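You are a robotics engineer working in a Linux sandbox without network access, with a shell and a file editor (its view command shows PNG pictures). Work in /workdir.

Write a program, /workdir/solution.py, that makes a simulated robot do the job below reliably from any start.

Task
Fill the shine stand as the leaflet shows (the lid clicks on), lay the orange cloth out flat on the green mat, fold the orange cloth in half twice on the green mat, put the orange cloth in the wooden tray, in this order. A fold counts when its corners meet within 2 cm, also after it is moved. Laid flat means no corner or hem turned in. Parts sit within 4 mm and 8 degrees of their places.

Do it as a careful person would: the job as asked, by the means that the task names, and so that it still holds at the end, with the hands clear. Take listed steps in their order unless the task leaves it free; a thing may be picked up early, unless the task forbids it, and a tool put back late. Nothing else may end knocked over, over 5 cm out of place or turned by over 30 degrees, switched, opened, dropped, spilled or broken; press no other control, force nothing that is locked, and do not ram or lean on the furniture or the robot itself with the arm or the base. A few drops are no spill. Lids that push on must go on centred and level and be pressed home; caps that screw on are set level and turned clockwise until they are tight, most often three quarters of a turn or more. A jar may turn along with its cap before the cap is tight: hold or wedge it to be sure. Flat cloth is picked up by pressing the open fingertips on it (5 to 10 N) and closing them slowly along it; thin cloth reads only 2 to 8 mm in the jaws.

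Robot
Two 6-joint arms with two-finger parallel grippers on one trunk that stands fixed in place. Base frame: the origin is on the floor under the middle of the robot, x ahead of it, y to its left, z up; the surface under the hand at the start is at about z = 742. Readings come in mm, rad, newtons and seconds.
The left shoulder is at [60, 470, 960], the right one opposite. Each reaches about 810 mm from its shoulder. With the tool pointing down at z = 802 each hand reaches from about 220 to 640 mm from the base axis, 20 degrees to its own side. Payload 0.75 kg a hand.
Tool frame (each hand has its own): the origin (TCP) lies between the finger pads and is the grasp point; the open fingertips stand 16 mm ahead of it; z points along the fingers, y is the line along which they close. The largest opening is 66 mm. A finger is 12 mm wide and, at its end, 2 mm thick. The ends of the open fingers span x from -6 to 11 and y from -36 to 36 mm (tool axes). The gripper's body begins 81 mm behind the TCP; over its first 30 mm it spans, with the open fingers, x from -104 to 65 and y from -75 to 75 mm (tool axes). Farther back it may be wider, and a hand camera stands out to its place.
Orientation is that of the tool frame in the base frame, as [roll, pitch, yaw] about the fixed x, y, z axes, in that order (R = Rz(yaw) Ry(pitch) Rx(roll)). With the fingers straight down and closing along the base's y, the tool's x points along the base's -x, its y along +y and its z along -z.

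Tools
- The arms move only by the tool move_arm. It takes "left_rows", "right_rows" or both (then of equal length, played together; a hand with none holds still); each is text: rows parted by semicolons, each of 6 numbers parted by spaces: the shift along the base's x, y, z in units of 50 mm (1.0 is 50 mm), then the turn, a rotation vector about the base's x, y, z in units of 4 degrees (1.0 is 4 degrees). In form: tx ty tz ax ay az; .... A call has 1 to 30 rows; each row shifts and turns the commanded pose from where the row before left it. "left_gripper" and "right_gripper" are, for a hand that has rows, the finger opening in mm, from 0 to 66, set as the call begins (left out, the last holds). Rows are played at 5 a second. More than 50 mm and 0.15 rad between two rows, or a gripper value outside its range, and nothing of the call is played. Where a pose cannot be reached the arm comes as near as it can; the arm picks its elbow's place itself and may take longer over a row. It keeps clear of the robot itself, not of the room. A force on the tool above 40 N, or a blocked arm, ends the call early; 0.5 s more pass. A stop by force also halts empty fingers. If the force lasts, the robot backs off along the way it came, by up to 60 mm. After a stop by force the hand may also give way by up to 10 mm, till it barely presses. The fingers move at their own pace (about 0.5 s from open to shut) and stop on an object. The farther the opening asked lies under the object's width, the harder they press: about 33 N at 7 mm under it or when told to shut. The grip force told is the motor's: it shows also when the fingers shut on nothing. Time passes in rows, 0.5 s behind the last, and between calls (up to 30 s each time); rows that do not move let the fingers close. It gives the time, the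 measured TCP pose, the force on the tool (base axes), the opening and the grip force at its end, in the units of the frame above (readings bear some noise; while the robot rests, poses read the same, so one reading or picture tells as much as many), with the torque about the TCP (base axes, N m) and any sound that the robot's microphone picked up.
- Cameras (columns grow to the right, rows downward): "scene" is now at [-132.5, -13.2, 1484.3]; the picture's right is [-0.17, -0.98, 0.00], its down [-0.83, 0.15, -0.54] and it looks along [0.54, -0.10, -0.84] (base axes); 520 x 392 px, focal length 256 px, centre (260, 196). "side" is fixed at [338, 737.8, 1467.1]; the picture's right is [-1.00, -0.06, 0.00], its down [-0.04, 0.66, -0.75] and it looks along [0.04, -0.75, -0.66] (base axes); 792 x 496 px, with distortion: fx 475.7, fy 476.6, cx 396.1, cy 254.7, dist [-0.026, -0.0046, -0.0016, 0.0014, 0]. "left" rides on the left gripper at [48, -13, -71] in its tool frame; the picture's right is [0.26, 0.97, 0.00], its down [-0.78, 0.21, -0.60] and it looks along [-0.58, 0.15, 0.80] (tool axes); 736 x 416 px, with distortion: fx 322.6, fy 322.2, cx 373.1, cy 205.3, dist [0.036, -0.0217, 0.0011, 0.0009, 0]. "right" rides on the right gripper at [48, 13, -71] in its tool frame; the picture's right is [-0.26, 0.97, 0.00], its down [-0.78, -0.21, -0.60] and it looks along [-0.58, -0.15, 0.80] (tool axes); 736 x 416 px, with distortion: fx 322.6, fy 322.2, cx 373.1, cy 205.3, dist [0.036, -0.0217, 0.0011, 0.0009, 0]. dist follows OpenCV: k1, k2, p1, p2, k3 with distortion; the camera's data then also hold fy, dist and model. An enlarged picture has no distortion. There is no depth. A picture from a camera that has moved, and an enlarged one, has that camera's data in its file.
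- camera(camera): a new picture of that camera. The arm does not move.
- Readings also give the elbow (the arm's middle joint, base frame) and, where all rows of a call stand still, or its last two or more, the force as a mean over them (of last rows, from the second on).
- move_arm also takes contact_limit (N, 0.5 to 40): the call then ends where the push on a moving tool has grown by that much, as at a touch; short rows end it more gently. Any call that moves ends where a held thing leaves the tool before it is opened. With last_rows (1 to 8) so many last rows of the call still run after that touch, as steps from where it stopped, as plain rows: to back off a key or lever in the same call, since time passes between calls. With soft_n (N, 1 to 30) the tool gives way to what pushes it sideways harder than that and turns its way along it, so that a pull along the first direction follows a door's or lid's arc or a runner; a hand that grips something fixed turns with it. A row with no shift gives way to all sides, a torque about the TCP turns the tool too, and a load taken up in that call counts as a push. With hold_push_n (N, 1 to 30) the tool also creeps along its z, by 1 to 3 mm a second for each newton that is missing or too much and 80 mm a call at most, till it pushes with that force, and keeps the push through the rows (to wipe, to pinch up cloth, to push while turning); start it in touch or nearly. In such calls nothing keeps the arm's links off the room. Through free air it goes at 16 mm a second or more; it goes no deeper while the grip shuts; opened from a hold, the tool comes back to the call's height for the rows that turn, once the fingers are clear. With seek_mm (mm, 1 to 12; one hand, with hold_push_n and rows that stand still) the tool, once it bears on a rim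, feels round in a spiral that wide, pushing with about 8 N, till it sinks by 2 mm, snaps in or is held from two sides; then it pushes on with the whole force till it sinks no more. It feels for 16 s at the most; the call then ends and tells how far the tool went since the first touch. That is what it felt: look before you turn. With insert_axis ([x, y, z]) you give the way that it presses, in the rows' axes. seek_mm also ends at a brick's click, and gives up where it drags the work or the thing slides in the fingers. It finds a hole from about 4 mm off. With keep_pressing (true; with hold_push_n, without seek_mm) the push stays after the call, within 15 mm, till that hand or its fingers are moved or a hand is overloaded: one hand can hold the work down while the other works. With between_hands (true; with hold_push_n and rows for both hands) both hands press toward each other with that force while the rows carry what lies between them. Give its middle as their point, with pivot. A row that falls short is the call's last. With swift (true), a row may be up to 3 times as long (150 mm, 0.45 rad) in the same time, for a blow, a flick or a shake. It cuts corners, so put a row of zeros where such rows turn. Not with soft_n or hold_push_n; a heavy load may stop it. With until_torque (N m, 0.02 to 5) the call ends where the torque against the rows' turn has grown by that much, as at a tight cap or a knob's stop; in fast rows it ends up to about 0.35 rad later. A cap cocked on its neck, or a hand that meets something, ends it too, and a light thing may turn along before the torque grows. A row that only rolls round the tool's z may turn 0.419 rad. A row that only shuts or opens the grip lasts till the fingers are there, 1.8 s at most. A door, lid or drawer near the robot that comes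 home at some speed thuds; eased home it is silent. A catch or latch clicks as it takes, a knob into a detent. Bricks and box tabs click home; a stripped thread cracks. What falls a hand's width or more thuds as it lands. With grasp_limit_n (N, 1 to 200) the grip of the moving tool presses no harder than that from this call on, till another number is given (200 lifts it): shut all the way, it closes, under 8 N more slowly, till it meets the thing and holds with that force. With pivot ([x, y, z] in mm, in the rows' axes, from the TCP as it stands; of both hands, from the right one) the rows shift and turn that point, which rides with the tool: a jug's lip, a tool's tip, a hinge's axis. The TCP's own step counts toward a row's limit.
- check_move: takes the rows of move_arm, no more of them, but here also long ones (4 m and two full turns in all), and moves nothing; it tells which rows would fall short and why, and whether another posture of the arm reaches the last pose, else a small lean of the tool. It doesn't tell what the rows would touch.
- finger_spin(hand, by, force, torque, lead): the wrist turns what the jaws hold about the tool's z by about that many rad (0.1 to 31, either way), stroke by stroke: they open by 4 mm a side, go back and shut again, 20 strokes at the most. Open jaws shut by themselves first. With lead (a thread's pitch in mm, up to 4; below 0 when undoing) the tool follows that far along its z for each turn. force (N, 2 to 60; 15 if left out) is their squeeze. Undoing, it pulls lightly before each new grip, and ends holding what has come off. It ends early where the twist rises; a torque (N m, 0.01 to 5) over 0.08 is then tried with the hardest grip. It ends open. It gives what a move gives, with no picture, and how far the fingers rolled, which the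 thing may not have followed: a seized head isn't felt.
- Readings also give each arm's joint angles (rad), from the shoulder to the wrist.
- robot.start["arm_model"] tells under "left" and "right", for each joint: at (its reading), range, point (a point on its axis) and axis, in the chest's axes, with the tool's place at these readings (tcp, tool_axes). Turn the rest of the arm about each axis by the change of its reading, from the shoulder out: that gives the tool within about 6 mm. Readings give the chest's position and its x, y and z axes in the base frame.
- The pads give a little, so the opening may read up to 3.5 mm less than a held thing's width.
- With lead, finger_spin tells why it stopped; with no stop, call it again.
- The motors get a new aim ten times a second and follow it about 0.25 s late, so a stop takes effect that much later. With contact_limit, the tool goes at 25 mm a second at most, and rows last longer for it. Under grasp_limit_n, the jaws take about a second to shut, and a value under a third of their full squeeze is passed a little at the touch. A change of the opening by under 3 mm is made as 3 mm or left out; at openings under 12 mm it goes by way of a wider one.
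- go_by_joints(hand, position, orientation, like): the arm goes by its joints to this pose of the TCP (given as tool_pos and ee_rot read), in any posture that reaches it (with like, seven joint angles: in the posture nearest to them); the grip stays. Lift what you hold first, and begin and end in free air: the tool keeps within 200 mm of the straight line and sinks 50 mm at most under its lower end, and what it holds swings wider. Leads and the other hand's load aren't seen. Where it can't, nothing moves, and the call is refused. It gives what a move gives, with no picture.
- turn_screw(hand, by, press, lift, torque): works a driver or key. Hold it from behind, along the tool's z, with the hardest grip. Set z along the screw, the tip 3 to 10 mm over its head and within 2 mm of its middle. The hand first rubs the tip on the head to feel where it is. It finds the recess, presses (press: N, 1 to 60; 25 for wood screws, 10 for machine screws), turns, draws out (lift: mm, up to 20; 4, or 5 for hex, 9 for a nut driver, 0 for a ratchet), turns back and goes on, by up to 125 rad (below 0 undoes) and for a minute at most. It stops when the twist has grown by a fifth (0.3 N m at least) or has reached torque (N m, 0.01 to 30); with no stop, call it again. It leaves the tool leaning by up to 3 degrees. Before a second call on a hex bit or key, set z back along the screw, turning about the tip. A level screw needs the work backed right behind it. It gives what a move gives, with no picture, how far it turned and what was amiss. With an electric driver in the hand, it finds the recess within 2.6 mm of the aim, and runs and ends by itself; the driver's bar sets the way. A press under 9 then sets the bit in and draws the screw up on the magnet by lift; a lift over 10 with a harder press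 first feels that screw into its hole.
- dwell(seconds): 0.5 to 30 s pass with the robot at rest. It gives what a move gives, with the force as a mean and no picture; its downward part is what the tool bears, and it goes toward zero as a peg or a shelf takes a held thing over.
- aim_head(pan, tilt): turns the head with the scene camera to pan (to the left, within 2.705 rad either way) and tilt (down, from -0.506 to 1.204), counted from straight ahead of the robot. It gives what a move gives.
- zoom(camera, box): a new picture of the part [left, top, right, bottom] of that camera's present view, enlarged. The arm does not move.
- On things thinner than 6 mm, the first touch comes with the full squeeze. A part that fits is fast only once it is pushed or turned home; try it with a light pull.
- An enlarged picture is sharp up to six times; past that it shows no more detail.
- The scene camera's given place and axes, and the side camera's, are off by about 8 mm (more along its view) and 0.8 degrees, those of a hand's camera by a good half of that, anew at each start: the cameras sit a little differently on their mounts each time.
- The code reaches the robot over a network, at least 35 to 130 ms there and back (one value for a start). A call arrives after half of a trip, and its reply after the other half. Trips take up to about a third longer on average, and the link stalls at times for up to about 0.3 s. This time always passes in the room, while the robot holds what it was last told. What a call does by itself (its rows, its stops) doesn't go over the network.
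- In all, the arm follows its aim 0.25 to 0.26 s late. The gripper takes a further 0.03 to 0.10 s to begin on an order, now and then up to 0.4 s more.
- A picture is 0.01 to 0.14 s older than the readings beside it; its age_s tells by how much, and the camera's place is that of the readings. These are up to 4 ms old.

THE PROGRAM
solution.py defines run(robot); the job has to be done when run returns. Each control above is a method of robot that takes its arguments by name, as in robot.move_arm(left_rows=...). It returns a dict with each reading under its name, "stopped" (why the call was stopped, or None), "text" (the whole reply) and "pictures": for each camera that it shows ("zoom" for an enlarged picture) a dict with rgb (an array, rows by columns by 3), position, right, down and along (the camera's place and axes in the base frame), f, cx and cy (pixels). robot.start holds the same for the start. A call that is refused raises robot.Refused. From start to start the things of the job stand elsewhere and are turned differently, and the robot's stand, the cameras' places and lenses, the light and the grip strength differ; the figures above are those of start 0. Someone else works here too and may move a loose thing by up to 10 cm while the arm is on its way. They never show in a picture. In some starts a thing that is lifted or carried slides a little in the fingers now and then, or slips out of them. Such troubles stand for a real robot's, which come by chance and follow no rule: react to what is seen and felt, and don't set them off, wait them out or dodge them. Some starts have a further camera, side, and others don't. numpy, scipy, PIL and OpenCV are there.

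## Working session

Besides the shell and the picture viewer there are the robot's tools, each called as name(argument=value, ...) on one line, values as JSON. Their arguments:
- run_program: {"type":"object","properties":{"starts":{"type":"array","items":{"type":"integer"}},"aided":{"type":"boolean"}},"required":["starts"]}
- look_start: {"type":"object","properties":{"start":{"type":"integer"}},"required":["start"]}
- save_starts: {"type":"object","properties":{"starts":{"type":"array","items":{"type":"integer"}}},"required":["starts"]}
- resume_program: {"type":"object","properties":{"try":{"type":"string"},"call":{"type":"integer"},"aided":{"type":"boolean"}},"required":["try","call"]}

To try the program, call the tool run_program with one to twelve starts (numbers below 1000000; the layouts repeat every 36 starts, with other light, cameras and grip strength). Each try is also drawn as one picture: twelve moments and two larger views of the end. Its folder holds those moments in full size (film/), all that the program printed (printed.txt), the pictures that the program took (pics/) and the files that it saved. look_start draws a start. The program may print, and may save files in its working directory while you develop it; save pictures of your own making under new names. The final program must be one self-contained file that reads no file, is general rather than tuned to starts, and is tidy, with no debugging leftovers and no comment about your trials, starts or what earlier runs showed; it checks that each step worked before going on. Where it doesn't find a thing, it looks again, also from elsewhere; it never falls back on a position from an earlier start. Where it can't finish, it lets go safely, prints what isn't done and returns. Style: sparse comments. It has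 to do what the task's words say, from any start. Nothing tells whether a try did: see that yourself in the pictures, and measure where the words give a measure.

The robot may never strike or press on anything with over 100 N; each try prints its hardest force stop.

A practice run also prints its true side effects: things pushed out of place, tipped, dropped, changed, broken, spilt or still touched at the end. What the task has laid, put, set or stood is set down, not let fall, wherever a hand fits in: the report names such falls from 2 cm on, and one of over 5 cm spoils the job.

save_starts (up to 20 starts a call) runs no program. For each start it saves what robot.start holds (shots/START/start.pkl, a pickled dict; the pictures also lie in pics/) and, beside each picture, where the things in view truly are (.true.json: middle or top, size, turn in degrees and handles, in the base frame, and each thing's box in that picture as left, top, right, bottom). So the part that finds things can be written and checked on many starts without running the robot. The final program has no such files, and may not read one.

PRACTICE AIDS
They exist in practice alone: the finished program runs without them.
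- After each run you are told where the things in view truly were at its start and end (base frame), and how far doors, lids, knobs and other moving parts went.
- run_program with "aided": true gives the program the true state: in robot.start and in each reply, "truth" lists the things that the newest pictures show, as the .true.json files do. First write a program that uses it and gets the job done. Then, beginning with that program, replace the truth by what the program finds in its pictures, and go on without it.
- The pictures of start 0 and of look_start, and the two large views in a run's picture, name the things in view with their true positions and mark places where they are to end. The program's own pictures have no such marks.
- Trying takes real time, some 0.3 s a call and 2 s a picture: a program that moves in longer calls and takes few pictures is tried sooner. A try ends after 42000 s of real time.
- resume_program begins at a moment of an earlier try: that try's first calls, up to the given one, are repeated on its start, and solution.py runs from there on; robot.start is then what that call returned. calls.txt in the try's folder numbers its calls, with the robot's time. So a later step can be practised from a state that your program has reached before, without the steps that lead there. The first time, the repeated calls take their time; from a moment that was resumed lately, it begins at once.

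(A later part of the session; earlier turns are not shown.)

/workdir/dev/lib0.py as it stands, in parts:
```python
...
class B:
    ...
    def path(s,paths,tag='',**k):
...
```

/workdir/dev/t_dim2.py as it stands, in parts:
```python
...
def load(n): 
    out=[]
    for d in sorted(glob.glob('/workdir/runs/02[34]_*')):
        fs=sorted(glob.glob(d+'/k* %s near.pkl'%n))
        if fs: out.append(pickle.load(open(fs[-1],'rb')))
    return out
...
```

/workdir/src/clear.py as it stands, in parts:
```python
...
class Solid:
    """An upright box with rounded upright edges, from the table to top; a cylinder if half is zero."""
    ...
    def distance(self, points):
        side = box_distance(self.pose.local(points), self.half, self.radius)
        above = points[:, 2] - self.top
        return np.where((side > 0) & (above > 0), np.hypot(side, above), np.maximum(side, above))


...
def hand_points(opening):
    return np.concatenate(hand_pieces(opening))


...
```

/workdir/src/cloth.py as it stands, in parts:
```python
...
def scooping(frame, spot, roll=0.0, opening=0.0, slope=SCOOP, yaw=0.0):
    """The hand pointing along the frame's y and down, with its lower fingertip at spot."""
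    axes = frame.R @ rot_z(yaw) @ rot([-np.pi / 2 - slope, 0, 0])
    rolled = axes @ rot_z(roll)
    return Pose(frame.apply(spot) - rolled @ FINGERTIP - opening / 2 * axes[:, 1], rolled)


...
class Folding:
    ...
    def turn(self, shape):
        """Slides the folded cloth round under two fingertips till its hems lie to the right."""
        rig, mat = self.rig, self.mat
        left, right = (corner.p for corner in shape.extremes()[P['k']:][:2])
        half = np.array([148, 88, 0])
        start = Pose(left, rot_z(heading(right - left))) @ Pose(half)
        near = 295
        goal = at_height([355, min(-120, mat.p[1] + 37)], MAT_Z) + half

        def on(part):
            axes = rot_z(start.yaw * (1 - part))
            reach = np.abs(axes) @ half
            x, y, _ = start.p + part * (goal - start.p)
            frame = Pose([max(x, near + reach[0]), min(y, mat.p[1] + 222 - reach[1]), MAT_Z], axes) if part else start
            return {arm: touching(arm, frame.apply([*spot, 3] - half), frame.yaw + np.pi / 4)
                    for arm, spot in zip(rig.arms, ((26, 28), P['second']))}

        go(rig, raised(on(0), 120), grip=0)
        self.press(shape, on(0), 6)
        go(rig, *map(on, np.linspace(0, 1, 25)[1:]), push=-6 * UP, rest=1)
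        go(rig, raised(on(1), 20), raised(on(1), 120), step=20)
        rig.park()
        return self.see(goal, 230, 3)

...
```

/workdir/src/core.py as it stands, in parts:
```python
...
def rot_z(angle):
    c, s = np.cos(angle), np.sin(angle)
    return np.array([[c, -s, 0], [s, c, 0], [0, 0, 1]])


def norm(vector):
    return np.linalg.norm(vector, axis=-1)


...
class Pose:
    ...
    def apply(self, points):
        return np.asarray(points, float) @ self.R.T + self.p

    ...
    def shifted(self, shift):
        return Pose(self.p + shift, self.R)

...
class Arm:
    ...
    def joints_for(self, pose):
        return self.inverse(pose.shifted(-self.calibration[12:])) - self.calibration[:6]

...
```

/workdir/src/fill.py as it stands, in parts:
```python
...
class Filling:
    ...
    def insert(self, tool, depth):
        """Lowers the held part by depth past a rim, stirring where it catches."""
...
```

```bash
cd /workdir && cat src/core.py src/pair.py
```

```text
import copy

import cv2
import numpy as np
from scipy import ndimage
from scipy.optimize import least_squares
from scipy.spatial.transform import Rotation

# ---------------------------------------------------------------- geometry (mm, rad)

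UP = np.array([0.0, 0.0, 1.0])
TOOL_DOWN = np.diag([-1.0, 1.0, -1.0])
POSE_SCALE = np.array([1, 1, 1, 0.003, 0.003, 0.003])
MAT_Z = 742.0
TABLE_Z = MAT_Z - 2


def rot(vector):
    return cv2.Rodrigues(np.asarray(vector, float))[0]


def rotvec(matrix):
    return Rotation.from_matrix(matrix).as_rotvec()


def rot_y(angle):
    c, s = np.cos(angle), np.sin(angle)
    return np.array([[c, 0, s], [0, 1, 0], [-s, 0, c]])


def rot_z(angle):
    c, s = np.cos(angle), np.sin(angle)
    return np.array([[c, -s, 0], [s, c, 0], [0, 0, 1]])


def norm(vector):
    return np.linalg.norm(vector, axis=-1)


def unit(vector):
    vector = np.asarray(vector, float)
    return vector / (norm(vector)[..., None] + 1e-12)


def wrap(angle, period=2 * np.pi):
    return (angle + period / 2) % period - period / 2


def heading(vector):
    return np.arctan2(vector[1], vector[0])


def towards(angle):
    return np.array([np.cos(angle), np.sin(angle), 0.0])


def at_height(point, z):
    return np.array([point[0], point[1], z], float)


def meet_level(origin, rays, z):
    return origin + rays * ((z - origin[2]) / np.minimum(rays[..., 2], -0.02))[..., None]


def segment(a, b, count):
    """Points along a line, and its direction at each."""
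    a, b = np.array(a, float), np.array(b, float)
    steps = (np.arange(count)[:, None] + 0.5) / count
    return a + steps * (b - a), np.tile(unit(b - a), (count, 1))


def join(curves):
    return [np.concatenate(column) for column in zip(*curves)]


def rectangle(centre, half_x, half_y, count, trim=0.0):
    signs = np.array([[1, 1, 0], [-1, 1, 0], [-1, -1, 0], [1, -1, 0]])
    corners = centre + signs * [half_x, half_y, 0]
    return join(segment(a + trim * unit(b - a), b - trim * unit(b - a), count)
                for a, b in zip(corners, np.roll(corners, -1, 0)))


def circle(centre, radius, count):
    a = np.arange(count) * 2 * np.pi / count
    return (centre + radius * np.c_[np.cos(a), np.sin(a), 0 * a],
            np.c_[-np.sin(a), np.cos(a), 0 * a])


def box_distance(points, half, radius):
    """Signed distance in the plane from a rectangle that is grown by radius."""
    out = np.abs(points[..., :2]) - half
    return norm(np.maximum(out, 0)) + np.minimum(out.max(-1), 0) - radius


class Pose:
    def __init__(self, position, axes=None):
        self.p = np.array(position, float)
        self.R = np.eye(3) if axes is None else axes

    def __matmul__(self, other):
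        return Pose(self.apply(other.p), self.R @ other.R)

    def apply(self, points):
        return np.asarray(points, float) @ self.R.T + self.p

    def local(self, points):
        return (np.asarray(points, float) - self.p) @ self.R

    def inverse(self):
        return Pose(-self.p @ self.R, self.R.T)

    def shifted(self, shift):
        return Pose(self.p + shift, self.R)

    def moved(self, twist):
        return Pose(self.p + twist[:3], rot(twist[3:6]) @ self.R)

    def twist_to(self, other):
        return np.r_[other.p - self.p, rotvec(other.R @ self.R.T)]

    @property
    def yaw(self):
        return heading(self.R[:, 1]) - np.pi / 2


class Trouble(Exception):
    """A step that could not be done."""


# ---------------------------------------------------------------- pictures

class View:
    """A picture with the camera that took it."""

    def __init__(self, picture):
        self.rgb = picture["rgb"]
        u, _, v = np.linalg.svd(np.c_[picture["right"], picture["down"], picture["along"]])
        self.pose = Pose(picture["position"], u @ v)
        self.focal = np.array([picture["f"], picture.get("fy", picture["f"])])
        self.centre = np.array([picture["cx"], picture["cy"]]) - 0.5
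        self.dist = np.array(picture.get("dist", np.zeros(5)), float)
        self.size = np.array(self.rgb.shape[1::-1])
        self.hidden = np.zeros(self.rgb.shape[:2], np.uint8)

    def placed(self, pose):
        view = copy.copy(self)
        view.pose = pose
        return view

    def moved(self, twist):
        return self.placed(self.pose.moved(twist))

    def project(self, points):
        local = self.pose.local(points)
        depth = np.maximum(local[..., 2], 1e-3)
        x, y = local[..., 0] / depth, local[..., 1] / depth
        if self.dist.any():
            k1, k2, p1, p2, k3 = self.dist
            r = np.minimum(x * x + y * y, 2.2)
            gain = 1 + r * (k1 + r * (k2 + r * k3))
            a, b = np.clip(x, -2, 2), np.clip(y, -2, 2)
            x = x * gain + 2 * p1 * a * b + p2 * (r + 2 * a * a)
            y = y * gain + p1 * (r + 2 * b * b) + 2 * p2 * a * b
        return np.stack([x, y], -1) * self.focal + self.centre

    def rays(self, pixels):
        flat = (np.asarray(pixels, float) - self.centre) / self.focal
        if self.dist.any():
            flat = cv2.undistortPoints(flat.reshape(-1, 1, 2), np.eye(3), self.dist).reshape(flat.shape)
        return np.concatenate([flat, np.ones(flat.shape[:-1] + (1,))], -1) @ self.pose.R.T

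    def on_level(self, pixels, z):
        return meet_level(self.pose.p, self.rays(pixels), z)

    def inside(self, pixels, margin=0):
        return ((pixels >= margin) & (pixels <= self.size - 1 - margin)).all(-1)

    def scale(self, points):
        """Pixels to the millimetre."""
        return self.focal[0] / np.maximum(self.pose.local(points)[..., 2], 1.0)

    def across(self, points, tangents):
        """Pixels of points on a curve, and the curve's normals in the picture."""
        pixels = self.project(points)
        along = unit(self.project(points + 0.2 * tangents) - pixels)
        return pixels, np.c_[-along[:, 1], along[:, 0]]


def sample(image, pixels):
    shape = pixels.shape[:-1]
    grid = np.clip(pixels, -9999, 9999).reshape(-1, shape[-1], 2).astype(np.float32)
    values = cv2.remap(image, grid[..., 0], grid[..., 1], cv2.INTER_LINEAR, borderMode=cv2.BORDER_REPLICATE)
    return values.reshape(shape + image.shape[2:])


def blur(image, sigma):
    return cv2.GaussianBlur(image.astype(np.float32), (0, 0), sigma)


def disc(radius):
    return cv2.getStructuringElement(cv2.MORPH_ELLIPSE, (2 * int(radius) + 1,) * 2)


def profiles(image, pixels, normals, offsets, spread=(0,)):
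    """The image across a curve at each of its pixels, averaged a little along it."""
    along = np.c_[normals[:, 1], -normals[:, 0]][:, None]
    lines = pixels[:, None] + offsets[:, None] * normals[:, None]
    return np.mean([sample(image, lines + step * along) for step in spread], 0)


def peaks(scores, offsets):
    """Offset and height of the highest peak in each row."""
    best = np.clip(scores.argmax(1), 1, len(offsets) - 2)
    a, b, c = (scores[np.arange(len(scores)), best + k] for k in (-1, 0, 1))
    part = np.clip(0.5 * (a - c) / np.minimum(a - 2 * b + c, -1e-9), -1, 1)
    return offsets[best] + part * (offsets[1] - offsets[0]), np.where((b >= a) & (b >= c), b, 0)


def greenness(rgb):
    smooth = blur(rgb, 0.7) + 6
    red, green, blue = np.moveaxis(smooth, -1, 0)
    return (green - red - 2 * np.maximum(blue - 1.15 * green, 0)) / (green + red)


def largest_blob(mask):
    count, labels, stats, _ = cv2.connectedComponentsWithStats(mask.astype(np.uint8))
    if count < 2:
        return np.zeros(mask.shape, np.uint8)
    return (labels == 1 + stats[1:, cv2.CC_STAT_AREA].argmax()).astype(np.uint8)


def outline(mask):
    contours = cv2.findContours(mask.astype(np.uint8), cv2.RETR_EXTERNAL, cv2.CHAIN_APPROX_NONE)[0]
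    return max(contours, key=cv2.contourArea)[:, 0].astype(float)


def solve(residuals, start, scale, **options):
    """Robust least squares with steps sized by scale."""
    scale = np.asarray(scale, float)

    def jacobian(x):
        here = residuals(x)
        return np.array([(residuals(x + step) - here) / step.sum() for step in np.diag(scale * 0.1)]).T

    options = {"loss": "soft_l1", "max_nfev": 25, "xtol": 1e-4, "ftol": 1e-5, **options}
    return least_squares(residuals, start, jacobian, x_scale=scale, **options)


# ---------------------------------------------------------------- arms

UPPER_ARM, ELBOW_OFFSET, FOREARM, HAND = 305.85, 0.196, 300.0, 200.0
STIFFNESS = np.array([300e3, 300e3, 220e3, 100e3, 100e3, 30e3])  # N mm / rad
FINGERTIP = np.array([3.0, 0.0, 16.0])
# Calibration: joint zeros, camera shift and turn on its mount, shift of the shoulder.
CALIBRATION_SPREAD = np.array([0.025, 0.01, 0.01, 0.05, 0.04, 0.05, 4, 4, 4, 0.008, 0.008, 0.008, 14, 14, 2.5])


class Arm:
    def __init__(self, side, start):
        self.side = side
        model = start["arm_model"][side]
        self.shoulder = np.round(np.add(model["point"][1], start["chest position"]))
        self.sense = np.sign(model["axis"][0][2])
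        self.limits = np.delete(model["range"], 2, 0)
        self.calibration = np.zeros(15)
        # How far each joint's command has to lead it while it turns backward, and forward.
        self.lead = np.array([[-3, -26, -23, -4, -5, -8], [3, -4, 0, 4, 5, 8]]) / 1000
        self.drift = np.zeros(6)
        self.push = np.zeros(3)
        self.read(start)
        self.mount_as_read = self.reading.inverse() @ View(start["pictures"][side]).pose
        self.command = self.reading
        self.aim = self.pose

    def read(self, reply):
        axes = Rotation.from_euler("xyz", reply[self.side + "_ee_rot"]).as_matrix()
        self.reading = Pose(reply[self.side + "_tool_pos"], axes)
        self.cocked = reply[self.side + "_joint angles"][5] < 0  # the wrist is bent back
        self.joints = self.inverse(self.reading)
        self.opening = reply[self.side + "_opening"]
        self.force = np.array(reply.get(self.side + "_mean force", reply[self.side + "_force"]))

    def chain(self, q):
        """Tool pose, and a point and the direction of each joint's axis."""
        waist = rot_z(self.sense * q[0])
        elbow = self.shoulder + waist @ rot_y(q[1] + ELBOW_OFFSET) @ UP * UPPER_ARM
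        forearm = waist @ rot_y(q[1] + q[2]) @ rot_z(self.sense * q[3])
        wrist = elbow + forearm[:, 2] * FOREARM
        axes = forearm @ rot_y(q[4]) @ rot_z(self.sense * q[5])
        points = [self.shoulder, self.shoulder, elbow, wrist, wrist, wrist]
        directions = [self.sense * UP, waist[:, 1], waist[:, 1], self.sense * forearm[:, 2],
                      forearm[:, 1], self.sense * axes[:, 2]]
        return Pose(wrist + axes[:, 2] * HAND, axes), np.array(points), np.array(directions)

    def forward(self, q):
        return self.chain(q)[0]

    def inverse(self, pose):
        wrist = pose.p - pose.R[:, 2] * HAND - self.shoulder
        span = min(norm(wrist), UPPER_ARM + FOREARM - 0.01)
        lift = np.arccos((span ** 2 + UPPER_ARM ** 2 - FOREARM ** 2) / (2 * span * UPPER_ARM))
        bend = np.arccos((span ** 2 - UPPER_ARM ** 2 - FOREARM ** 2) / (2 * UPPER_ARM * FOREARM))
        q0 = heading(wrist)
        q1 = np.arctan2(norm(wrist[:2]), wrist[2]) - lift - ELBOW_OFFSET
        q2 = bend + ELBOW_OFFSET
        m = (rot_z(q0) @ rot_y(q1 + q2)).T @ pose.R
        q3, q4, q5 = heading(m[:, 2]), np.arccos(np.clip(m[2, 2], -1, 1)), np.arctan2(m[2, 1], -m[2, 0])
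        if self.cocked:
            q3, q4, q5 = wrap(q3 + np.pi), -q4, wrap(q5 + np.pi)
        return np.array([self.sense * q0, q1, q2, self.sense * q3, q4, self.sense * q5])

    def true_pose(self, q, calibration):
        return self.forward(q + calibration[:6]).shifted(calibration[12:])

    def mount(self, calibration):
        return self.mount_as_read.moved(calibration[6:12])

    def camera(self, q, calibration):
        return self.true_pose(q, calibration) @ self.mount(calibration)

    @property
    def pose(self):
        return self.true_pose(self.joints, self.calibration)

    def joints_for(self, pose):
        return self.inverse(pose.shifted(-self.calibration[12:])) - self.calibration[:6]

    def reaches(self, pose, margin=12.0):
        wrist = pose.p - pose.R[:, 2] * HAND - self.calibration[12:]
        return norm(wrist - self.shoulder) < UPPER_ARM + FOREARM - margin

    def overreach(self, wrists, ways):
        """By about how many mm the wrist's places, with the tool along ways, lie beyond easy reach."""
        wrists = wrists - self.shoulder - self.calibration[12:]
        span, out = norm(wrists), unit(wrists * [1, 1, 0])
        lift = np.arccos(np.minimum(span / (UPPER_ARM + FOREARM), 1))
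        pitch = np.arccos(wrists[..., 2] / span)
        forearm = out * np.sin(pitch + lift)[..., None] + UP * np.cos(pitch + lift)[..., None]
        bend = np.arccos(np.clip((forearm * ways).sum(-1), -1, 1))
        return np.max([0 * span, span - UPPER_ARM - FOREARM + 17, 200 * (0.2 - bend),
                       150 * (pitch - lift - ELBOW_OFFSET - self.calibration[1] - self.limits[1, 1] + 0.04)], 0)

    def can_take(self, pose):
        q = self.joints_for(pose)
        return (self.reaches(pose) and q[4] > 0.25
                and (q > self.limits[:, 0] + 0.08).all() and (q < self.limits[:, 1] - 0.08).all())

    def outward(self, point):
        return heading(np.asarray(point) - self.shoulder)

    def tool(self, point, yaw, lean=0.0):
        """The tool at point, turned by yaw, its fingers leaning away from the shoulder."""
        out = self.outward(point)
        return Pose(point, rot_z(out) @ rot_y(-lean) @ rot_z(yaw - out) @ TOOL_DOWN)

    @property
    def home(self):
        return self.tool(self.shoulder + [230, 0, 70], 0.0)

    def easy_tool(self, point, yaw, lean=0.0):
        """Like tool, but leaning further where the arm would not reach."""
        while lean < 1.5 and not self.reaches(self.tool(point, yaw, lean), 25):
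            lean += 0.03
        return self.tool(point, yaw, lean)

    def give(self, pose):
        """How far each joint yields to a force at the tool."""
        _, points, directions = self.chain(self.joints_for(pose))
        return np.cross(directions, pose.p - points) / STIFFNESS[:, None]

    def straining(self, pose, force):
        """The pose to aim at so as to push with force while held at pose."""
        return self.true_pose(self.joints_for(pose) + self.give(pose) @ force, self.calibration)

    def row(self, pose, push):
        """The next row, allowing for the sag, friction and give of the joints."""
        q, levers = self.joints_for(pose), self.give(pose)
        change = q - self.joints_for(self.aim) + levers @ (push - self.push)
        self.drift = np.clip(self.drift + change / 0.0015, -1, 1)
        backward, forward = self.lead[0] - [0, 0.02 * (np.sin(q[1]) - 0.2), 0, 0, 0, 0], self.lead[1]
        lead = backward + (forward - backward) * (self.drift + 1) / 2
        twist = self.command.twist_to(self.forward(q + lead + levers @ push))
        twist /= max(1, norm(twist[:3]) / 49.5, norm(twist[3:]) / 0.148)
        self.command, self.aim, self.push = self.command.moved(twist), pose, push
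        return " ".join("%.5f" % v for v in np.r_[twist[:3] / 50, np.degrees(twist[3:]) / 4])

    def learn(self):
        """Adapts the leads to what a move in free air fell short by."""
        miss = np.clip(self.joints_for(self.aim) - self.joints, -0.008, 0.008)
        self.lead += 0.45 * miss * np.array([self.drift < -0.7, self.drift > 0.7])

    def restart(self, command):
        self.aim, self.command, self.push, self.drift = self.pose, command, np.zeros(3), np.zeros(6)

    def line(self, start, goal, count):
        """Poses along a straight line; the tool turns the way that the wrist allows."""
        def split(pose):
            swing = np.cross(-UP, pose.R[:, 2])
            swing = unit(swing) * np.arccos(np.clip(-pose.R[2, 2], -1, 1))
            out = self.outward(pose.p)
            return np.r_[pose.p, swing, out + wrap(Pose(pose.p, rot(-swing) @ pose.R).yaw - out)]

        a, b = split(start), split(goal)
        count = max(count, int(np.ceil(norm((b - a)[3:]) / 0.125)))
        return [Pose(v[:3], rot(v[3:6]) @ rot_z(v[6]) @ TOOL_DOWN) for v in np.linspace(a, b, count + 1)[1:]]


class Rig:
    """The robot, in a frame in which the mat lies level."""

    def __init__(self, robot):
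        self.robot = robot
        self.left, self.right = self.arms = [Arm(side, robot.start) for side in ("left", "right")]
        self.head = None
        self.reply = robot.start
        self.snaps = 0

    def take(self, reply):
        self.reply = reply
        self.snaps += any(line.startswith("heard") and ("snap" in line or "click" in line)
                          for line in reply["text"].splitlines())
        for arm in self.arms:
            arm.read(reply)
        return reply

    def play(self, paths, grip=None, push=None, free=True, **options):
        """Plays equally long lists of poses; each hand's push (N) goes over to push on the way."""
        count = len(next(iter(paths.values())))
        pushes = {arm: np.linspace(arm.push, np.zeros(3) if push is None else push, count + 1)[1:] for arm in paths}
        for first in range(0, count, 30):
            call = dict(options)
            for arm, poses in paths.items():
                rows = map(arm.row, poses[first:first + 30], pushes[arm][first:first + 30])
                call[arm.side + "_rows"] = ";".join(rows)
                if grip is not None:
                    call[arm.side + "_gripper"] = float(grip[arm] if isinstance(grip, dict) else grip)
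            reply = self.take(self.robot.move_arm(**call))
            if reply["stopped"] or "out of reach" in reply["text"]:
                for arm in paths:
                    self.jump(arm, arm.pose.shifted(2 * UP), arm.cocked)
                return False
        if free and push is None:
            for arm in paths:
                arm.learn()
        return True

    def move(self, routes, step=40.0, rows=1, rest=0, **options):
        """Moves each hand through its list of poses in straight lines, step mm a row."""
        paths = {arm: [arm.aim] for arm in routes}
        for goals in zip(*routes.values()):
            legs = [(arm, paths[arm][-1], goal) for arm, goal in zip(routes, goals)]
            count = max(len(arm.line(a, b, max(rows, int(np.ceil(norm(b.p - a.p) / step))))) for arm, a, b in legs)
            for arm, a, b in legs:
                paths[arm] += arm.line(a, b, count)
        return self.play({arm: path[1:] + path[-1:] * rest for arm, path in paths.items()}, **options)

    def settle(self, goals, tolerance=1.0, tries=4):
        """Corrects the hands in free air until they are at their goals."""
        for _ in range(tries):
            off = [arm for arm, goal in goals.items()
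                   if norm(arm.pose.twist_to(goal) * [1, 1, 0.5, 50, 50, 20]) > tolerance]
            if not off:
                break
            for arm in off:
                arm.aim, arm.drift = arm.pose, np.zeros(6)
            self.move({arm: [goals[arm]] for arm in off}, step=10, rest=1)

    def jump(self, arm, pose, cocked=False):
        """An absolute move, after which the commanded pose is known."""
        arm.cocked = cocked
        q = arm.joints_for(pose) + arm.lead.mean(0)
        command = arm.forward(q)
        try:
            done = not self.take(self.robot.go_by_joints(
                hand=arm.side, position=command.p.tolist(), like=np.insert(q, 2, 0).tolist(),
                orientation=Rotation.from_matrix(command.R).as_euler("xyz").tolist()))["stopped"]
        except self.robot.Refused:
            done = False
            arm.read(self.reply)
        arm.restart(command if done else arm.reading)
        return done

    def park(self, *arms):
        for arm in arms or self.arms:
            if arm.cocked:
                self.jump(arm, arm.home)
        self.move({arm: [arm.home] for arm in arms or self.arms})

    def head_view(self, point, radius):
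        """An enlarged picture from the head that reaches radius mm to each side of point."""
        size = self.head.size
        half = np.minimum(radius * self.head.scale(point) * size / size[0], size / 2)
        centre = np.clip(self.head.project(point), half, size - half)
        box = [float(v) for v in np.r_[centre - half, centre + half]]
        return View(self.robot.zoom(camera="scene", box=box)["pictures"]["zoom"]).placed(self.head.pose)
from core import *
from clear import *

# ---------------------------------------------------------------- two hands on one hem

TILTS, ROLLS = np.radians(np.arange(-78, 79, 2.0)), np.radians(np.arange(-78, 79, 2.0))


def lean_costs(arm, tip, frame, side, tilt, roll):
    """For each tilt along the hem, the cost of the best lean across it with which the arm reaches tip."""
    tilts, rolls = np.meshgrid(TILTS, ROLLS, indexing="ij")
    back = np.stack([np.cos(tilts) * np.sin(rolls), np.sin(tilts), np.cos(tilts) * np.cos(rolls)], -1) @ frame.R.T
    excess = arm.overreach(tip + (HAND + FINGERTIP[2]) * back, -back)
    level = 400 if tip[2] < MAT_Z + 8 else 1
    weights = (1, level) if side % 2 else (level, 1)
    cost = weights[0] * (tilts - tilt) ** 2 + weights[1] * (rolls - roll) ** 2 + 10 * excess
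    return cost.min(1), ROLLS[cost.argmin(1)]


def finger_pose(frame, tip, side, tilt, roll):
    """The tool with its fingertips at tip and its bracket turned by side right angles from the frame's x."""
    axes = frame.R @ rot_y(roll) @ rot([-tilt, 0, 0]) @ rot_z(side * np.pi / 2) @ TOOL_DOWN
    return Pose(tip - axes @ FINGERTIP + 6 * abs(axes[2, 0]) * UP, axes)


def hand_at(arm, frame, spot, side, roll=0.0):
    tip = frame.apply(spot)
    costs, rolls = lean_costs(arm, tip, frame, side, 0.0, roll)
    return finger_pose(frame, tip, side, TILTS[costs.argmin()], rolls[costs.argmin()])


def hands_at(arms, frame, spots, roll=0.0, sides=(1, -1), tilts=(0, 0)):
    """Poses for the hands on the frame's +y and -y side, leaning no more than reach and room ask."""
    tips = frame.apply(spots)
    height = tips[:, 2].min() - MAT_Z
    (first, rolls_a), (second, rolls_b) = (lean_costs(arm, tip, frame, side, tilt, roll)
                                           for arm, tip, side, tilt in zip(arms, tips, sides, tilts))
    a, b = np.meshgrid(TILTS, TILTS, indexing="ij")
    room = norm(tips[0] - tips[1]) * np.cos((a + b) / 2) + np.where(a > b, 90, 220) * (a - b) - 146
    room -= 45 * (sides[0] == sides[1])
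    grazing = np.maximum(np.maximum(a, -b) - 0.55 - height / 150, 0)
    i, j = np.unravel_index((first[:, None] + second + 0.02 * np.maximum(-room, 0) + 50 * grazing).argmin(), a.shape)
    return {arms[0]: finger_pose(frame, tips[0], sides[0], TILTS[i], rolls_a[i]),
            arms[1]: finger_pose(frame, tips[1], sides[1], TILTS[j], rolls_b[j])}
```

```bash
cd /workdir && cat src/clear.py src/clothvis.py src/devlib.py dev/chk.py dev/trace.py dev/full_cloth.py dev/sum.sh dev/show.sh
```

```text
from core import *

# ---------------------------------------------------------------- clearance

class Solid:
    """An upright box with rounded upright edges, from the table to top; a cylinder if half is zero."""

    def __init__(self, pose, half, radius, top):
        self.pose, self.half, self.radius, self.top = pose, np.array(half, float), radius, top

    def distance(self, points):
        side = box_distance(self.pose.local(points), self.half, self.radius)
        above = points[:, 2] - self.top
        return np.where((side > 0) & (above > 0), np.hypot(side, above), np.maximum(side, above))


def post(point, radius, top):
    return Solid(Pose(point), (0, 0), radius, top)


def block(low, high, pitch=14.0):
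    axes = [np.linspace(a, b, int(np.ceil(abs(b - a) / pitch)) + 1) for a, b in zip(low, high)]
    return np.stack(np.meshgrid(*axes), -1).reshape(-1, 3)


HAND_BODY = [block((-38, -76, -112), (32, 76, -78)), block((-110, -24, -160), (-38, 24, -81)),
             block((30, -30, -90), (64, 30, -56)), block((-40, -38, -230), (36, 38, -112), 24)]


def hand_pieces(opening):
    """The hand as convex clouds of points in the tool's frame."""
    finger = np.concatenate([block((-5 - 0.32 * back, opening / 2, 16 - back),
                                   (10 + 0.28 * back, opening / 2 + min(2.5 + 0.57 * back, 42), 16 - back), 7)
                             for back in (0, 4, 9, 16, 25, 36, 49, 64, 80)])
    return [finger, finger * [1, -1, 1]] + HAND_BODY


def hand_points(opening):
    return np.concatenate(hand_pieces(opening))


def hide_arm(view, arm):
    """Marks what the arm covers in a picture from the head."""
    shoulder, elbow, wrist = (block(point - 35, point + 35, 70) + arm.calibration[12:]
                              for point in arm.chain(arm.joints + arm.calibration[:6])[1][1:4])
    links = [np.r_[shoulder, elbow], np.r_[elbow, wrist]]
    for points in links + [arm.pose.apply(piece) for piece in hand_pieces(arm.opening)]:
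        cv2.fillConvexPoly(view.hidden, cv2.convexHull(np.int32(np.clip(view.project(points), -9999, 9999))), 1)


def clearance(pose, solids, points):
    points = pose.apply(points)
    return min([solid.distance(points).min() for solid in solids], default=999.0)
from core import *
from calib import *

# ---------------------------------------------------------------- seeing the cloth

CLOTH_WIDTH, CLOTH_LENGTH = 290.0, 350.0


def chroma(rgb):
    logs = np.log(blur(rgb, 0.8) + 8)
    return logs[..., :2] - logs[..., 1:]


def cloth_mask(view, mat):
    """Orange on the mat, and where it goes on past the mat's edge."""
    pixels = np.stack(np.meshgrid(*map(np.arange, view.size)), -1)
    beyond = np.abs(mat.local(view.on_level(pixels, MAT_Z))[..., :2]).max(-1) - MAT_HALF
    tint = chroma(view.rgb)
    red, light = tint[..., 0], blur(view.rgb[..., 0], 0.8)
    sure = cv2.erode(largest_blob((beyond < -4) & (red > 0.2) & (tint[..., 1] > 0.25)), disc(3)) > 0
    if sure.sum() < 200:
        return None
    cloth, bright = np.median(red[sure]), np.median(light[sure])
    rim = (beyond > 4) & (beyond < 14) & (light > 0.4 * bright)
    wood = np.percentile(red[rim], 40) if rim.any() else 0.4 * cloth
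    green = (beyond < -4) & (red < -0.2)
    dull = np.median(light[green]) if green.any() else 0.3 * bright
    on_mat = (beyond < -1.5) & (red > 0.08) & ((light > (bright + dull) / 2) | (red > 0.6 * cloth))
    off_mat = (beyond < 90) & (red > 0.3 * wood + 0.7 * cloth) & (light > 0.75 * bright)
    mask = cv2.morphologyEx((on_mat | off_mat).astype(np.uint8), cv2.MORPH_OPEN, disc(1))
    labels = cv2.connectedComponents(mask)[1]
    return ndimage.binary_fill_holes(labels == np.bincount(labels[sure & (mask > 0)]).argmax())


def even_outline(view, mask, z):
    """The mask's outline at height z, anticlockwise, a point to the millimetre."""
    points = view.on_level(ndimage.gaussian_filter1d(outline(mask), 0.8, axis=0, mode="wrap"), z)
    if cv2.contourArea(points[:, :2].astype(np.float32), True) < 0:
        points = points[::-1]
    points = np.r_[points, points[:1]]
    run = np.r_[0, np.cumsum(norm(np.diff(points, axis=0)))]
    return np.stack([np.interp(np.arange(0, run[-1]), run, column) for column in points.T], -1)


class Corner:
    """A corner of an outline, from straight lines fitted to either side of it."""

    def __init__(self, edge, index, span=32):
        self.index = index
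        lines = []
        for side in (-1, 1):
            points = edge[(index + side * np.arange(6, span)) % len(edge), :2]
            direction = np.linalg.svd(points - points.mean(0))[2][0]
            lines.append((points.mean(0), direction * np.sign(direction @ (points[-1] - points[0]))))
        (a, u), (b, v) = lines
        self.angle = np.arccos(np.clip(u @ v, -1, 1))
        self.inward = heading(u + v)
        meet = a + u * np.linalg.lstsq(np.c_[u, -v], b - a, rcond=None)[0][0]
        self.p = at_height(meet if norm(meet - edge[index, :2]) < 7 else edge[index], MAT_Z)
        self.bluntness = norm(meet - edge[index, :2])


class ClothShape:
    def __init__(self, view, mask, z=MAT_Z + 2):
        self.view, self.mask = view, mask
        self.edge = edge = even_outline(view, mask, z)
        flat = edge[:, :2].astype(np.float32)
        self.area = cv2.contourArea(flat)
        moments = cv2.moments(flat)
        self.centre = np.array([moments["m10"] / moments["m00"], moments["m01"] / moments["m00"], MAT_Z])
        before, after = unit(edge - np.roll(edge, 16, 0)), unit(np.roll(edge, -16, 0) - edge)
        turn = np.arctan2(np.cross(before, after)[:, 2], (before * after).sum(1))
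        sharp = (turn == ndimage.maximum_filter1d(turn, 31, mode="wrap")) & (turn > 0.8)
        self.corners = [Corner(edge, index) for index in np.flatnonzero(sharp)]

    def box(self):
        """The smallest box round the cloth: its pose, turned least from the base's axes, and its sides."""
        centre, size, angle = cv2.minAreaRect(self.edge[:, :2].astype(np.float32))
        yaw = wrap(np.radians(angle), np.pi / 2)
        swapped = abs(np.sin(np.radians(angle) - yaw)) > 0.5
        return Pose(at_height(centre, MAT_Z), rot_z(yaw)), np.array(size[::-1] if swapped else size)

    def corner_toward(self, frame, way):
        return Corner(self.edge, (frame.local(self.edge)[:, :2] @ way).argmax())

    def extremes(self):
        """The outermost corners: near left, near right, far right, far left."""
        return [self.corner_toward(self.box()[0], way) for way in ((-1, 1), (-1, -1), (1, -1), (1, 1))]

    def edge_at(self, frame, x):
        """The outline's point at x on the frame's +y side."""
        local = frame.local(self.edge)
        return at_height(frame.apply([x, (local[:, 1] - 9 * np.maximum(np.abs(local[:, 0] - x) - 5, 0)).max(), 0]), MAT_Z)

    def chord(self, frame, x, inset, other_inset):
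        """Points at x, a little inside the outline on the frame's +y and -y side."""
        turned = frame @ Pose(np.zeros(3), rot_z(np.pi))
        return self.edge_at(frame, x) - inset * frame.R[:, 1], self.edge_at(turned, -x) + other_inset * frame.R[:, 1]

    def still_in(self, view, mat):
        """Whether a new picture, in which the arms may hide much, has the outline in the same place."""
        outward = np.cross(unit(np.roll(self.edge, -6, 0) - np.roll(self.edge, 6, 0)), UP)
        points = np.array([self.edge - 4 * outward, self.edge + 4 * outward])
        points = points[:, np.abs(mat.local(points[1])[:, :2]).max(1) < MAT_HALF - 3]
        red = sample(chroma(view.rgb), view.project(points))[..., 0] * [[1], [-1]]
        log('still', (red > 0.25).sum(), (red < -0.25).sum())  # DEV
        return (red < -0.25).sum() < 25 + 0.05 * (red > 0.25).sum()


def see_cloth(rig, mat, point=None, radius=330, height=2):
    for _ in range(2):
        view = rig.head_view(mat.p - [25, 0, 0] if point is None else point, radius)
        mask = cloth_mask(view, mat)
        if mask is not None:
            return ClothShape(view, mask, MAT_Z + height)
        point, radius = None, 450
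    raise Trouble("the cloth was not found on the mat")
import os,pickle,time,sys
from core import *
np.set_printoptions(precision=1,suppress=True,linewidth=190)
class Proxy:
    "records every call, for offline work"
    def __init__(s,robot): s._r=robot; s.start=robot.start; s.Refused=robot.Refused; s.calls=[]; s.truth={t['name']:t for t in robot.start.get('truth',[])}
    def __getattr__(s,n):
        f=getattr(s._r,n)
        def g(**k):
            try: r=f(**k)
            except s.Refused as e: log('REFUSED',len(s.calls),n,e); raise
            s.calls.append((n,k,r))
            if r.get('pictures'): s.truth.update({t['name']:t for t in r.get('truth',[])})
            if r['stopped']: log('STOPPED',len(s.calls),r['stopped'])
            if not r.get('pictures'):
                for l in r['text'].split('\n'):
                    if not l.startswith(('t:','left_','right_','left joints','right joints','chest','head pan','stops so far')) and l.strip() and l!=r['stopped']: log('TEXT',len(s.calls),l[:200])
            return r
        return g
_f=None
def log(*a,**k):
    global _f
    if _f is None: _f=open('log.txt','w')
    print(*a,file=_f,flush=True,**k)
def save_state(rig,name,**extra):
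    r=rig.robot; rig.robot=None
    pickle.dump((rig,extra),open(name+'.pkl','wb')); rig.robot=r; log('state',name,'at call',len(r.calls))
def load_state(robot,path):
    rig,extra=pickle.load(open(path,'rb')); rig.robot=robot; rig.snaps=0; return rig,extra
def cloth_truth(rig,mat,tag=''):
    v=rig.head_view(mat.p-[25,0,0],310); t=rig.robot.truth['orange cloth']; c=np.array(t['own_corners'])
    log(tag,len(rig.robot.calls),'cloth',(c-at_height(mat.p,0)).astype(int).tolist(),t['lies_open'],t['top_z'],'sides',norm(c-np.roll(c,-1,0)))
    return c
def peek(rig,p,r=150):
    if 'side' not in SIDE: return
    v=SIDE['side']; c=v.project(p); h=r*v.scale(p)*np.array([1,.63])
    rig.robot.zoom(camera='side',box=[float(x) for x in np.r_[c-h,c+h]])
SIDE={}
def side_init(rig):
    try: SIDE['side']=View(rig.robot.camera(camera='side')['pictures']['side'])
    except Exception as e: log('no side',e)
S6=[1,1,1,57,57,57]
def st(rig,tag,*arms):
    log(tag,len(rig.robot.calls),*['%s %.1f %.1f %.1f F%d %d %d o%.1f'%(a.side[0],*a.aim.twist_to(a.pose)[:3],*a.force.round(),a.opening) for a in arms or rig.arms])
def begin(robot):
    from calib import find_mat,calibrate_hands
    robot=Proxy(robot); rig=Rig(robot); path='/workdir/cache/%d.pkl'%start_no()
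    if os.path.exists(path):
        old,ex=pickle.load(open(path,'rb')); mat,tm=ex['mat'],ex['true_mat']; rig.head=old.head
        for a,b in zip(rig.arms,old.arms): a.calibration=b.calibration; a.lead=b.lead
        for arm in rig.arms: rig.jump(arm,arm.home)
        rig.take(robot.aim_head(pan=-0.06,tilt=0.88)); rig.take(robot.dwell(seconds=.5))
        from calib import fit_grid
        rig.head=rig.head.placed(fit_grid(rig.head_view(mat.p-[25,0,0],310),mat,(8,4,2))[0].pose)
    else:
        for arm in rig.arms: rig.jump(arm,arm.home)
        mat=find_mat(rig); tm=np.array(robot.truth['green mat']['top'])
        calibrate_hands(rig,mat); rig.park(); save_state(rig,'cal',mat=mat,true_mat=tm)
    from calib import recentre
    mat=recentre(rig,mat); side_init(rig); TM.append(tm)
    return rig,mat
TM=[]
def resume(robot,path):
    rig,ex=load_state(Proxy(robot),'/workdir/runs/'+path+'.pkl'); TM.append(ex['true_mat']); side_init(rig); return rig,ex['mat']
def checkpoint(rig,mat,name): save_state(rig,name,mat=mat,true_mat=TM[0])
def start_no(): return int(os.getcwd().split('start')[-1].split('_')[0])
def ctruth(rig,tag=''):
    t=rig.robot.truth.get('orange cloth')
    if not t or not TM: return
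    c=np.array(t['own_corners'])-TM[0]
    log(tag,len(rig.robot.calls),'TRUE',c.astype(int).tolist(),t['lies_open'],t['top_z'],'sides',norm(c-np.roll(c,-1,0)))
    return c
NAMES={'wax tin':'small wax tin','tin lid':'blue tin lid','bottle':'white lotion bottle','dauber':'dauber','brush':'red shine brush'}
def ptruth(rig,mat,kind,pose):
    t=rig.robot.truth.get(NAMES[kind.name])
    if not t or not TM: return ''
    return 'TRUE %.1f %.1f %.1f t%d'%(*(mat.apply(np.array(t['centre'])-TM[0])-pose.apply([0,0,kind.height/2])),t['tilt'])
KEPT=[]
def keep(name,*a):
    KEPT.append(name); pickle.dump(a,open('k%02d %s.pkl'%(len(KEPT),name),'wb'))

_play=Rig.play
def _checked(self,paths,**k):
    from clear import hand_points,Solid
    from scipy.spatial import cKDTree
    P=hand_points(40); B=Solid(Pose([-120,0,0]),(300,700),0,870); n=len(next(iter(paths.values()))); gap=body=stand=999
    for i in list(range(0,n,2))+[n-1]:
        a,b=[(paths[x][i] if x in paths else x.aim).apply(P) for x in self.arms]
        gap=min(gap,cKDTree(a).query(b[::2],distance_upper_bound=60)[0].min()); body=min(body,B.distance(a).min(),B.distance(b).min())
        if VS: stand=min(stand,*[S.distance(np.r_[a,b]).min() for S in VS])
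    if gap<8 or body<5 or stand<15: log('TEXT close',len(self.robot.calls),'gap %.0f body %.0f stand %.0f'%(gap,body,stand))
    return _play(self,paths,**k)
Rig.play=_checked
def spread(c,n):
    if c is None: return ''
    d=c[:,None]-c[None]
    if n==1: d=np.array([c[3]-c[0],c[2]-c[1]])
    return 'xy %.0f 3d %.0f'%(norm(d[...,:2]).max(),norm(d).max())+(' %s'%d.astype(int).tolist() if n==1 else '')
def snap(rig,name,point,radius):
    v=rig.head_view(point,radius); cv2.imwrite('v_%s.png'%name,v.rgb[...,::-1]); return v
def sidesnap(rig,name,p,r):
    if 'side' not in SIDE: return
    v=SIDE['side']; c=v.project(p); h=r*v.scale(p)*np.array([1,.63])
    cv2.imwrite('v_%s.png'%name,rig.robot.zoom(camera='side',box=[float(x) for x in np.r_[c-h,c+h]])['pictures']['zoom']['rgb'][...,::-1])

def true_corners(f): return f.mat.apply(np.array(f.rig.robot.truth['orange cloth']['own_corners'])-TM[0])
def I(v): return str(np.round(v).astype(int).tolist()).replace(' ','')
def note(f,name,shape,F,pts=()):
    cv2.imwrite('v_%s.png'%name,shape.view.rgb[...,::-1]); c=true_corners(f); keep(name,shape.view,f.mat,F,c)
    log('NOTE',name,'FL,FR,NR,NL',I(F.local(c)),'seen',I(F.local(pts)[:,:2]) if len(pts) else '')

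VS=[]
def virtual_stand(mat):
    from things import BOTTLE_POCKET,BUSH,TIN_POCKET,SLOT
    from clear import Solid,post
    S=mat@Pose([25.5,325,0])
    VS[:]=[Solid(S,(65,90),0,758),post(S.apply([*BOTTLE_POCKET,0]),16,818),post(S.apply([*BUSH,0]),13,854),post(S.apply([*TIN_POCKET,0]),27,782),Solid(S@Pose([*SLOT,0]),(17,55),0,780)]
def again(f,step,s):
    from cloth import Mishap
    for k in range(3):
        try: return step(s)
        except Mishap as e:
            log('TROUBLE',step.__name__,e)
            if 'pinch' not in str(e) and 'moved' not in str(e): raise
            f.rig.move({a:[a.aim.shifted(-UP*15*(a.opening<15))] for a in f.rig.arms},step=10)
            f.rig.move({a:[a.aim.shifted(UP*110)] for a in f.rig.arms},grip=40,step=15); f.rig.park(); s=f.see()
    raise Trouble('gave up')

def away(rig):
    "fewer things in view at the end"
    rig.robot.aim_head(pan=-2.6,tilt=-.4)
    if min(a.opening for a in rig.arms)>15: rig.move({a:[a.tool(a.shoulder+[420,0,330],0,1.5)] for a in rig.arms})
Arm.cocked=False
import sys,pickle; sys.path.insert(0,'/workdir/src')
from cloth import *
np.set_printoptions(precision=2)
rig,ex=pickle.load(open('/workdir/runs/047_start2/turn.pkl','rb')); L,R=rig.arms
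print(R.limits.T)
B=Solid(Pose([-120,0,0]),(300,700),0,870)
R.cocked=True
for y0 in (-120,-163):
    C=Pose([355,y0,MAT_Z])
    for x,y,z,yaw in ((0,-60,170,-42),(-22,73,5,-42),(32,127,2,-42),(22,20,2,0)):
        p=scooping(C,[x,y,z],0,40,np.radians(35),np.radians(yaw)); print(' ',yaw,x,y,R.joints_for(p),'base %.0f'%B.distance(p.apply(hand_points(40))).min())
    C=Pose([280,y0,MAT_Z])
    for x,z,r in ((22,16,5),(76,88,60),(148,122,90),(241,66,140),(276,8,170)):
        r=np.radians(r); p=scooping(C,[x,17,z],r,0,SCOOP-.55*np.sin(r)**2); print(x,R.joints_for(p),'base %.0f'%B.distance(p.apply(hand_points(0))).min())
import cv2,numpy as np,sys,os,glob
cv2.setLogLevel(0) if hasattr(cv2,"setLogLevel") else cv2.utils.logging.setLogLevel(0)
rows=[]
for d in sys.argv[1].split(','):
    d=glob.glob('/workdir/runs/%s*'%d)[0]; A=[];B=[]
    for k in sys.argv[2:]:
        a=cv2.imread(f'{d}/v_{k}.png'); h=cv2.imread(f'{d}/v_h{k}.png')
        if h is None and a is not None: h,a=a,None
        A.append(np.zeros((330,330,3),np.uint8) if a is None else np.rot90(a[0:330,240:570],1 if k in('over','set','out') else -1))
        B.append(np.zeros((248,330,3),np.uint8) if h is None else cv2.resize(h,(330,248),interpolation=cv2.INTER_AREA))
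    rows+=[np.hstack(A),np.hstack(B)]
cv2.imwrite('/workdir/tmp/v.png',np.vstack(rows))
import sys; sys.path.insert(0,'/workdir/src')
from cloth import *
A,B,C=dict(),dict(roll=-1,second=(275,120),force=15),dict(wall=12,o=46,o2=22,roll=0,force=15)
V={2:A,3:B,1:B,15:C,4:C,7:A,5:B,12:A}
def run(robot):
    P.update(V[start_no()]); log('RESULT',*V[start_no()].values())
    try:
        rig,mat=begin(robot); virtual_stand(mat); f=Folding(rig,mat); s=f.see()
        s=again(f,f.spread,s); note(f,'flat',s,mat); checkpoint(rig,mat,'flat')
        s=again(f,f.fold_once,s); note(f,'fold1',s,mat); log('RESULT f1',spread(true_corners(f),1)); checkpoint(rig,mat,'fold1')
        s=again(f,f.turn,s); note(f,'turn',s,mat); log('RESULT turn',spread(true_corners(f),1)); checkpoint(rig,mat,'turn')
        s=f.fold_again(s)
        note(f,'fold2',s,f.place); log('RESULT f2',spread(true_corners(f),2),I(f.place.local(true_corners(f)))); checkpoint(rig,mat,'fold2')
    except Trouble as e: log('TROUBLE',e)
    away(rig)
#!/bin/bash
for d in $(ls -dv /workdir/runs/$1_*); do echo "${d##*_start}: $(grep -E 'ALL|TROUBLE|STOPPED|REFUSED|TEXT|RESULT' $d/log.txt | grep -vE "snap|TEXT close" | sed 's/stopped in row//; s/; the commanded.*//; s/, approached as far.*(row/ (row/' | sed "s|RESULT ||" | cut -c1-${2:-90} | head -14 | tr '\n' '|') $(grep -A20 Traceback $d/printed.txt | tail -3)"; done
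#!/bin/bash
# show.sh RUN COLS W name...
R=$1; C=$2; W=$3; shift 3; F=""
for n in "$@"; do for d in $(ls -dv /workdir/runs/${R}_*); do [ -f $d/v_$n.png ] && F="$F $d/v_$n.png"; done; done
python3 /workdir/dev/mont.py $C $W $F
```

```bash
cd /workdir && grep -n "def " dev/cloth_m2.py && sed -n '/def find_tray/,/^def \|^class /p' dev/cloth_m2.py && sed -n '/def stow/,$p' dev/cloth_m2.py; cat runs/049_start2/log.txt
```

```text
18:def hem_frame(a, b):
26:    def __init__(self, rig, arms, span, sides=(1, -1), tilts=(0, 0)):
29:    def at(self, frame, x, z, roll=0.0, wider=0.0, opening=0.0):
35:    def go(self, *stations, **options):
39:    def carry(self, frame, *places, **options):
44:    def lay(self, start, frame, half, hang, thickness):
56:    def leave(self, frame, x):
62:    def __init__(self, rig, mat):
67:    def see(self, point=None, radius=330, height=2):
70:    def pinch(self, shape, grips, least, force=7.0, sweep=0.0):
74:        def to(rise, shift=0.0, **options):
88:    def spread(self, shape):
115:    def nip(self, hem, frame, opening, force, z):
142:    def tent(self, hem, frame, height, tag):
156:    def fold(self, a, b, tilts, length, place, thickness, opening):
174:    def fold_once(self, shape):
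183:    def fold_again(self, shape):
190:    def find_tray(self):
199:    def stow(self, shape):
206:        def at(frame, x, z, roll=0.0):
    def find_tray(self):
        for radius in (260, 420):
            middle = self.mat.apply([0, -350, 0])
            pose, support = TRAY.search(self.rig.head_view(middle, radius), middle, (radius, radius))
            log('tray', round(support, 2), pose and self.mat.local(pose.p))  # DEV
            if support > TRAY.enough:
                return Pose(pose.p + 5 * UP, rot_z(np.pi / 2 + wrap(pose.yaw, np.pi)))
        raise Trouble("the wooden tray was not found")

    def stow(self, shape):
        """Draws the folded cloth into the tray by the middle of its last fold."""
        rig, arm = self.rig, self.right
        tray = self.find_tray()
        box = shape.box()[0]
        spine = Pose(shape.edge_at(box @ Pose(np.zeros(3), rot_z(np.pi)), 0), box.R @ rot_z(np.pi / 2))

        def at(frame, x, z, roll=0.0):
            return finger_pose(frame, frame.apply([x, 0, z]), -1, 0, np.radians(roll))

        x = P['o3'] / 2 - 4
        rig.move({arm: [at(spine, x, 120), at(spine, x, 50, P['roll3'])]}, grip=P['o3'])
        self.pinch(shape, {arm: at(spine, x, 4, P['roll3'])}, TWO_LAYERS, P['force3'], P['sweep3'] * spine.R[:, 0])
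        rig.move({arm: [at(spine, -25, 48), at(tray, 165, 48), at(tray, 90, 48), at(tray, 0, 40), at(tray, -62, 22, 15),
                        at(tray, -68, 14, 30)]}, step=15)
        rig.move({arm: [arm.aim]}, grip=30)
        rig.move({arm: [arm.aim.shifted(-80 * arm.aim.R[:, 2])]}, step=15)
        rig.park(arm)
        snap(rig, 'tray', tray.p, 170)  # DEV
    def stow(self, shape):
        """Draws the folded cloth into the tray by the middle of its last fold."""
        rig, arm = self.rig, self.right
        tray = self.find_tray()
        box = shape.box()[0]
        spine = Pose(shape.edge_at(box @ Pose(np.zeros(3), rot_z(np.pi)), 0), box.R @ rot_z(np.pi / 2))

        def at(frame, x, z, roll=0.0):
            return finger_pose(frame, frame.apply([x, 0, z]), -1, 0, np.radians(roll))

        x = P['o3'] / 2 - 4
        rig.move({arm: [at(spine, x, 120), at(spine, x, 50, P['roll3'])]}, grip=P['o3'])
        self.pinch(shape, {arm: at(spine, x, 4, P['roll3'])}, TWO_LAYERS, P['force3'], P['sweep3'] * spine.R[:, 0])
        rig.move({arm: [at(spine, -25, 48), at(tray, 165, 48), at(tray, 90, 48), at(tray, 0, 40), at(tray, -62, 22, 15),
                        at(tray, -68, 14, 30)]}, step=15)
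        rig.move({arm: [arm.aim]}, grip=30)
        rig.move({arm: [arm.aim.shifted(-80 * arm.aim.R[:, 2])]}, step=15)
        rig.park(arm)
        snap(rig, 'tray', tray.p, 170)  # DEV
still 1344 0
state turn at call 14
TR pre xy 10 3d 10 [[9, -2, 1], [9, 3, 2]]
still 1384 7
lift 23 l 3.0 0.6 0.8 F0 1 -3 o9.0
TEXT close 24 gap 18 body -29 stand 141
TEXT 25 right hand out of reach, approached as far as the arm can: row 5 (row 5: the arm would meet the robot's body; short by 13.0 mm and 0.0 rad)
TROUBLE a move was cut short
```

```bash
cd /workdir && cat > dev/chk.py <<'E'
import sys,pickle; sys.path.insert(0,'/workdir/src')
from cloth import *
np.set_printoptions(precision=2)
rig,ex=pickle.load(open('/workdir/runs/047_start2/turn.pkl','rb')); L,R=rig.arms
B=Solid(Pose([-120,0,0]),(300,700),0,870)
R.cocked=True
for x0,y0,fy,yaw in ((375,-120,0,-42),(375,-120,0,-35),(370,-135,6,-42),(365,-145,10,-42),(365,-145,10,-50)):
    C=Pose([x0,y0,MAT_Z],rot_z(np.radians(fy)))
    p=scooping(C,[-20,73,5],0,40,np.radians(35),np.radians(yaw)); print(x0,fy,yaw,R.joints_for(p),'base %.0f'%B.distance(p.apply(hand_points(40))).min())
    C=C.shifted([280-x0,0,0]); p=scooping(C,[276,20,8],2.97); print('   ',norm(p.p-p.R[:,2]*HAND-R.shoulder))
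E
python3 dev/chk.py
```

```text
375 0 -42 [ 1.02  0.66  2.06  0.33 -0.57 -1.73] base -7
    545.1781894553086
375 0 -35 [ 0.96  0.66  2.07  0.05 -0.56 -1.59] base -2
    545.1781894553086
370 6 -42 [ 0.97  0.63  2.15  0.09 -0.62 -1.61] base -15
    563.0054651410202
365 10 -42 [ 0.94  0.61  2.21 -0.05 -0.66 -1.55] base -21
    573.6453212554228
365 10 -50 [ 1.02  0.61  2.21  0.23 -0.66 -1.66] base -25
    573.6453212554228
```

```bash
cd /workdir && sed -i 's/goal = at_height(\[355, /goal = at_height([376, /' src/cloth.py
```

```text
(no output)
```

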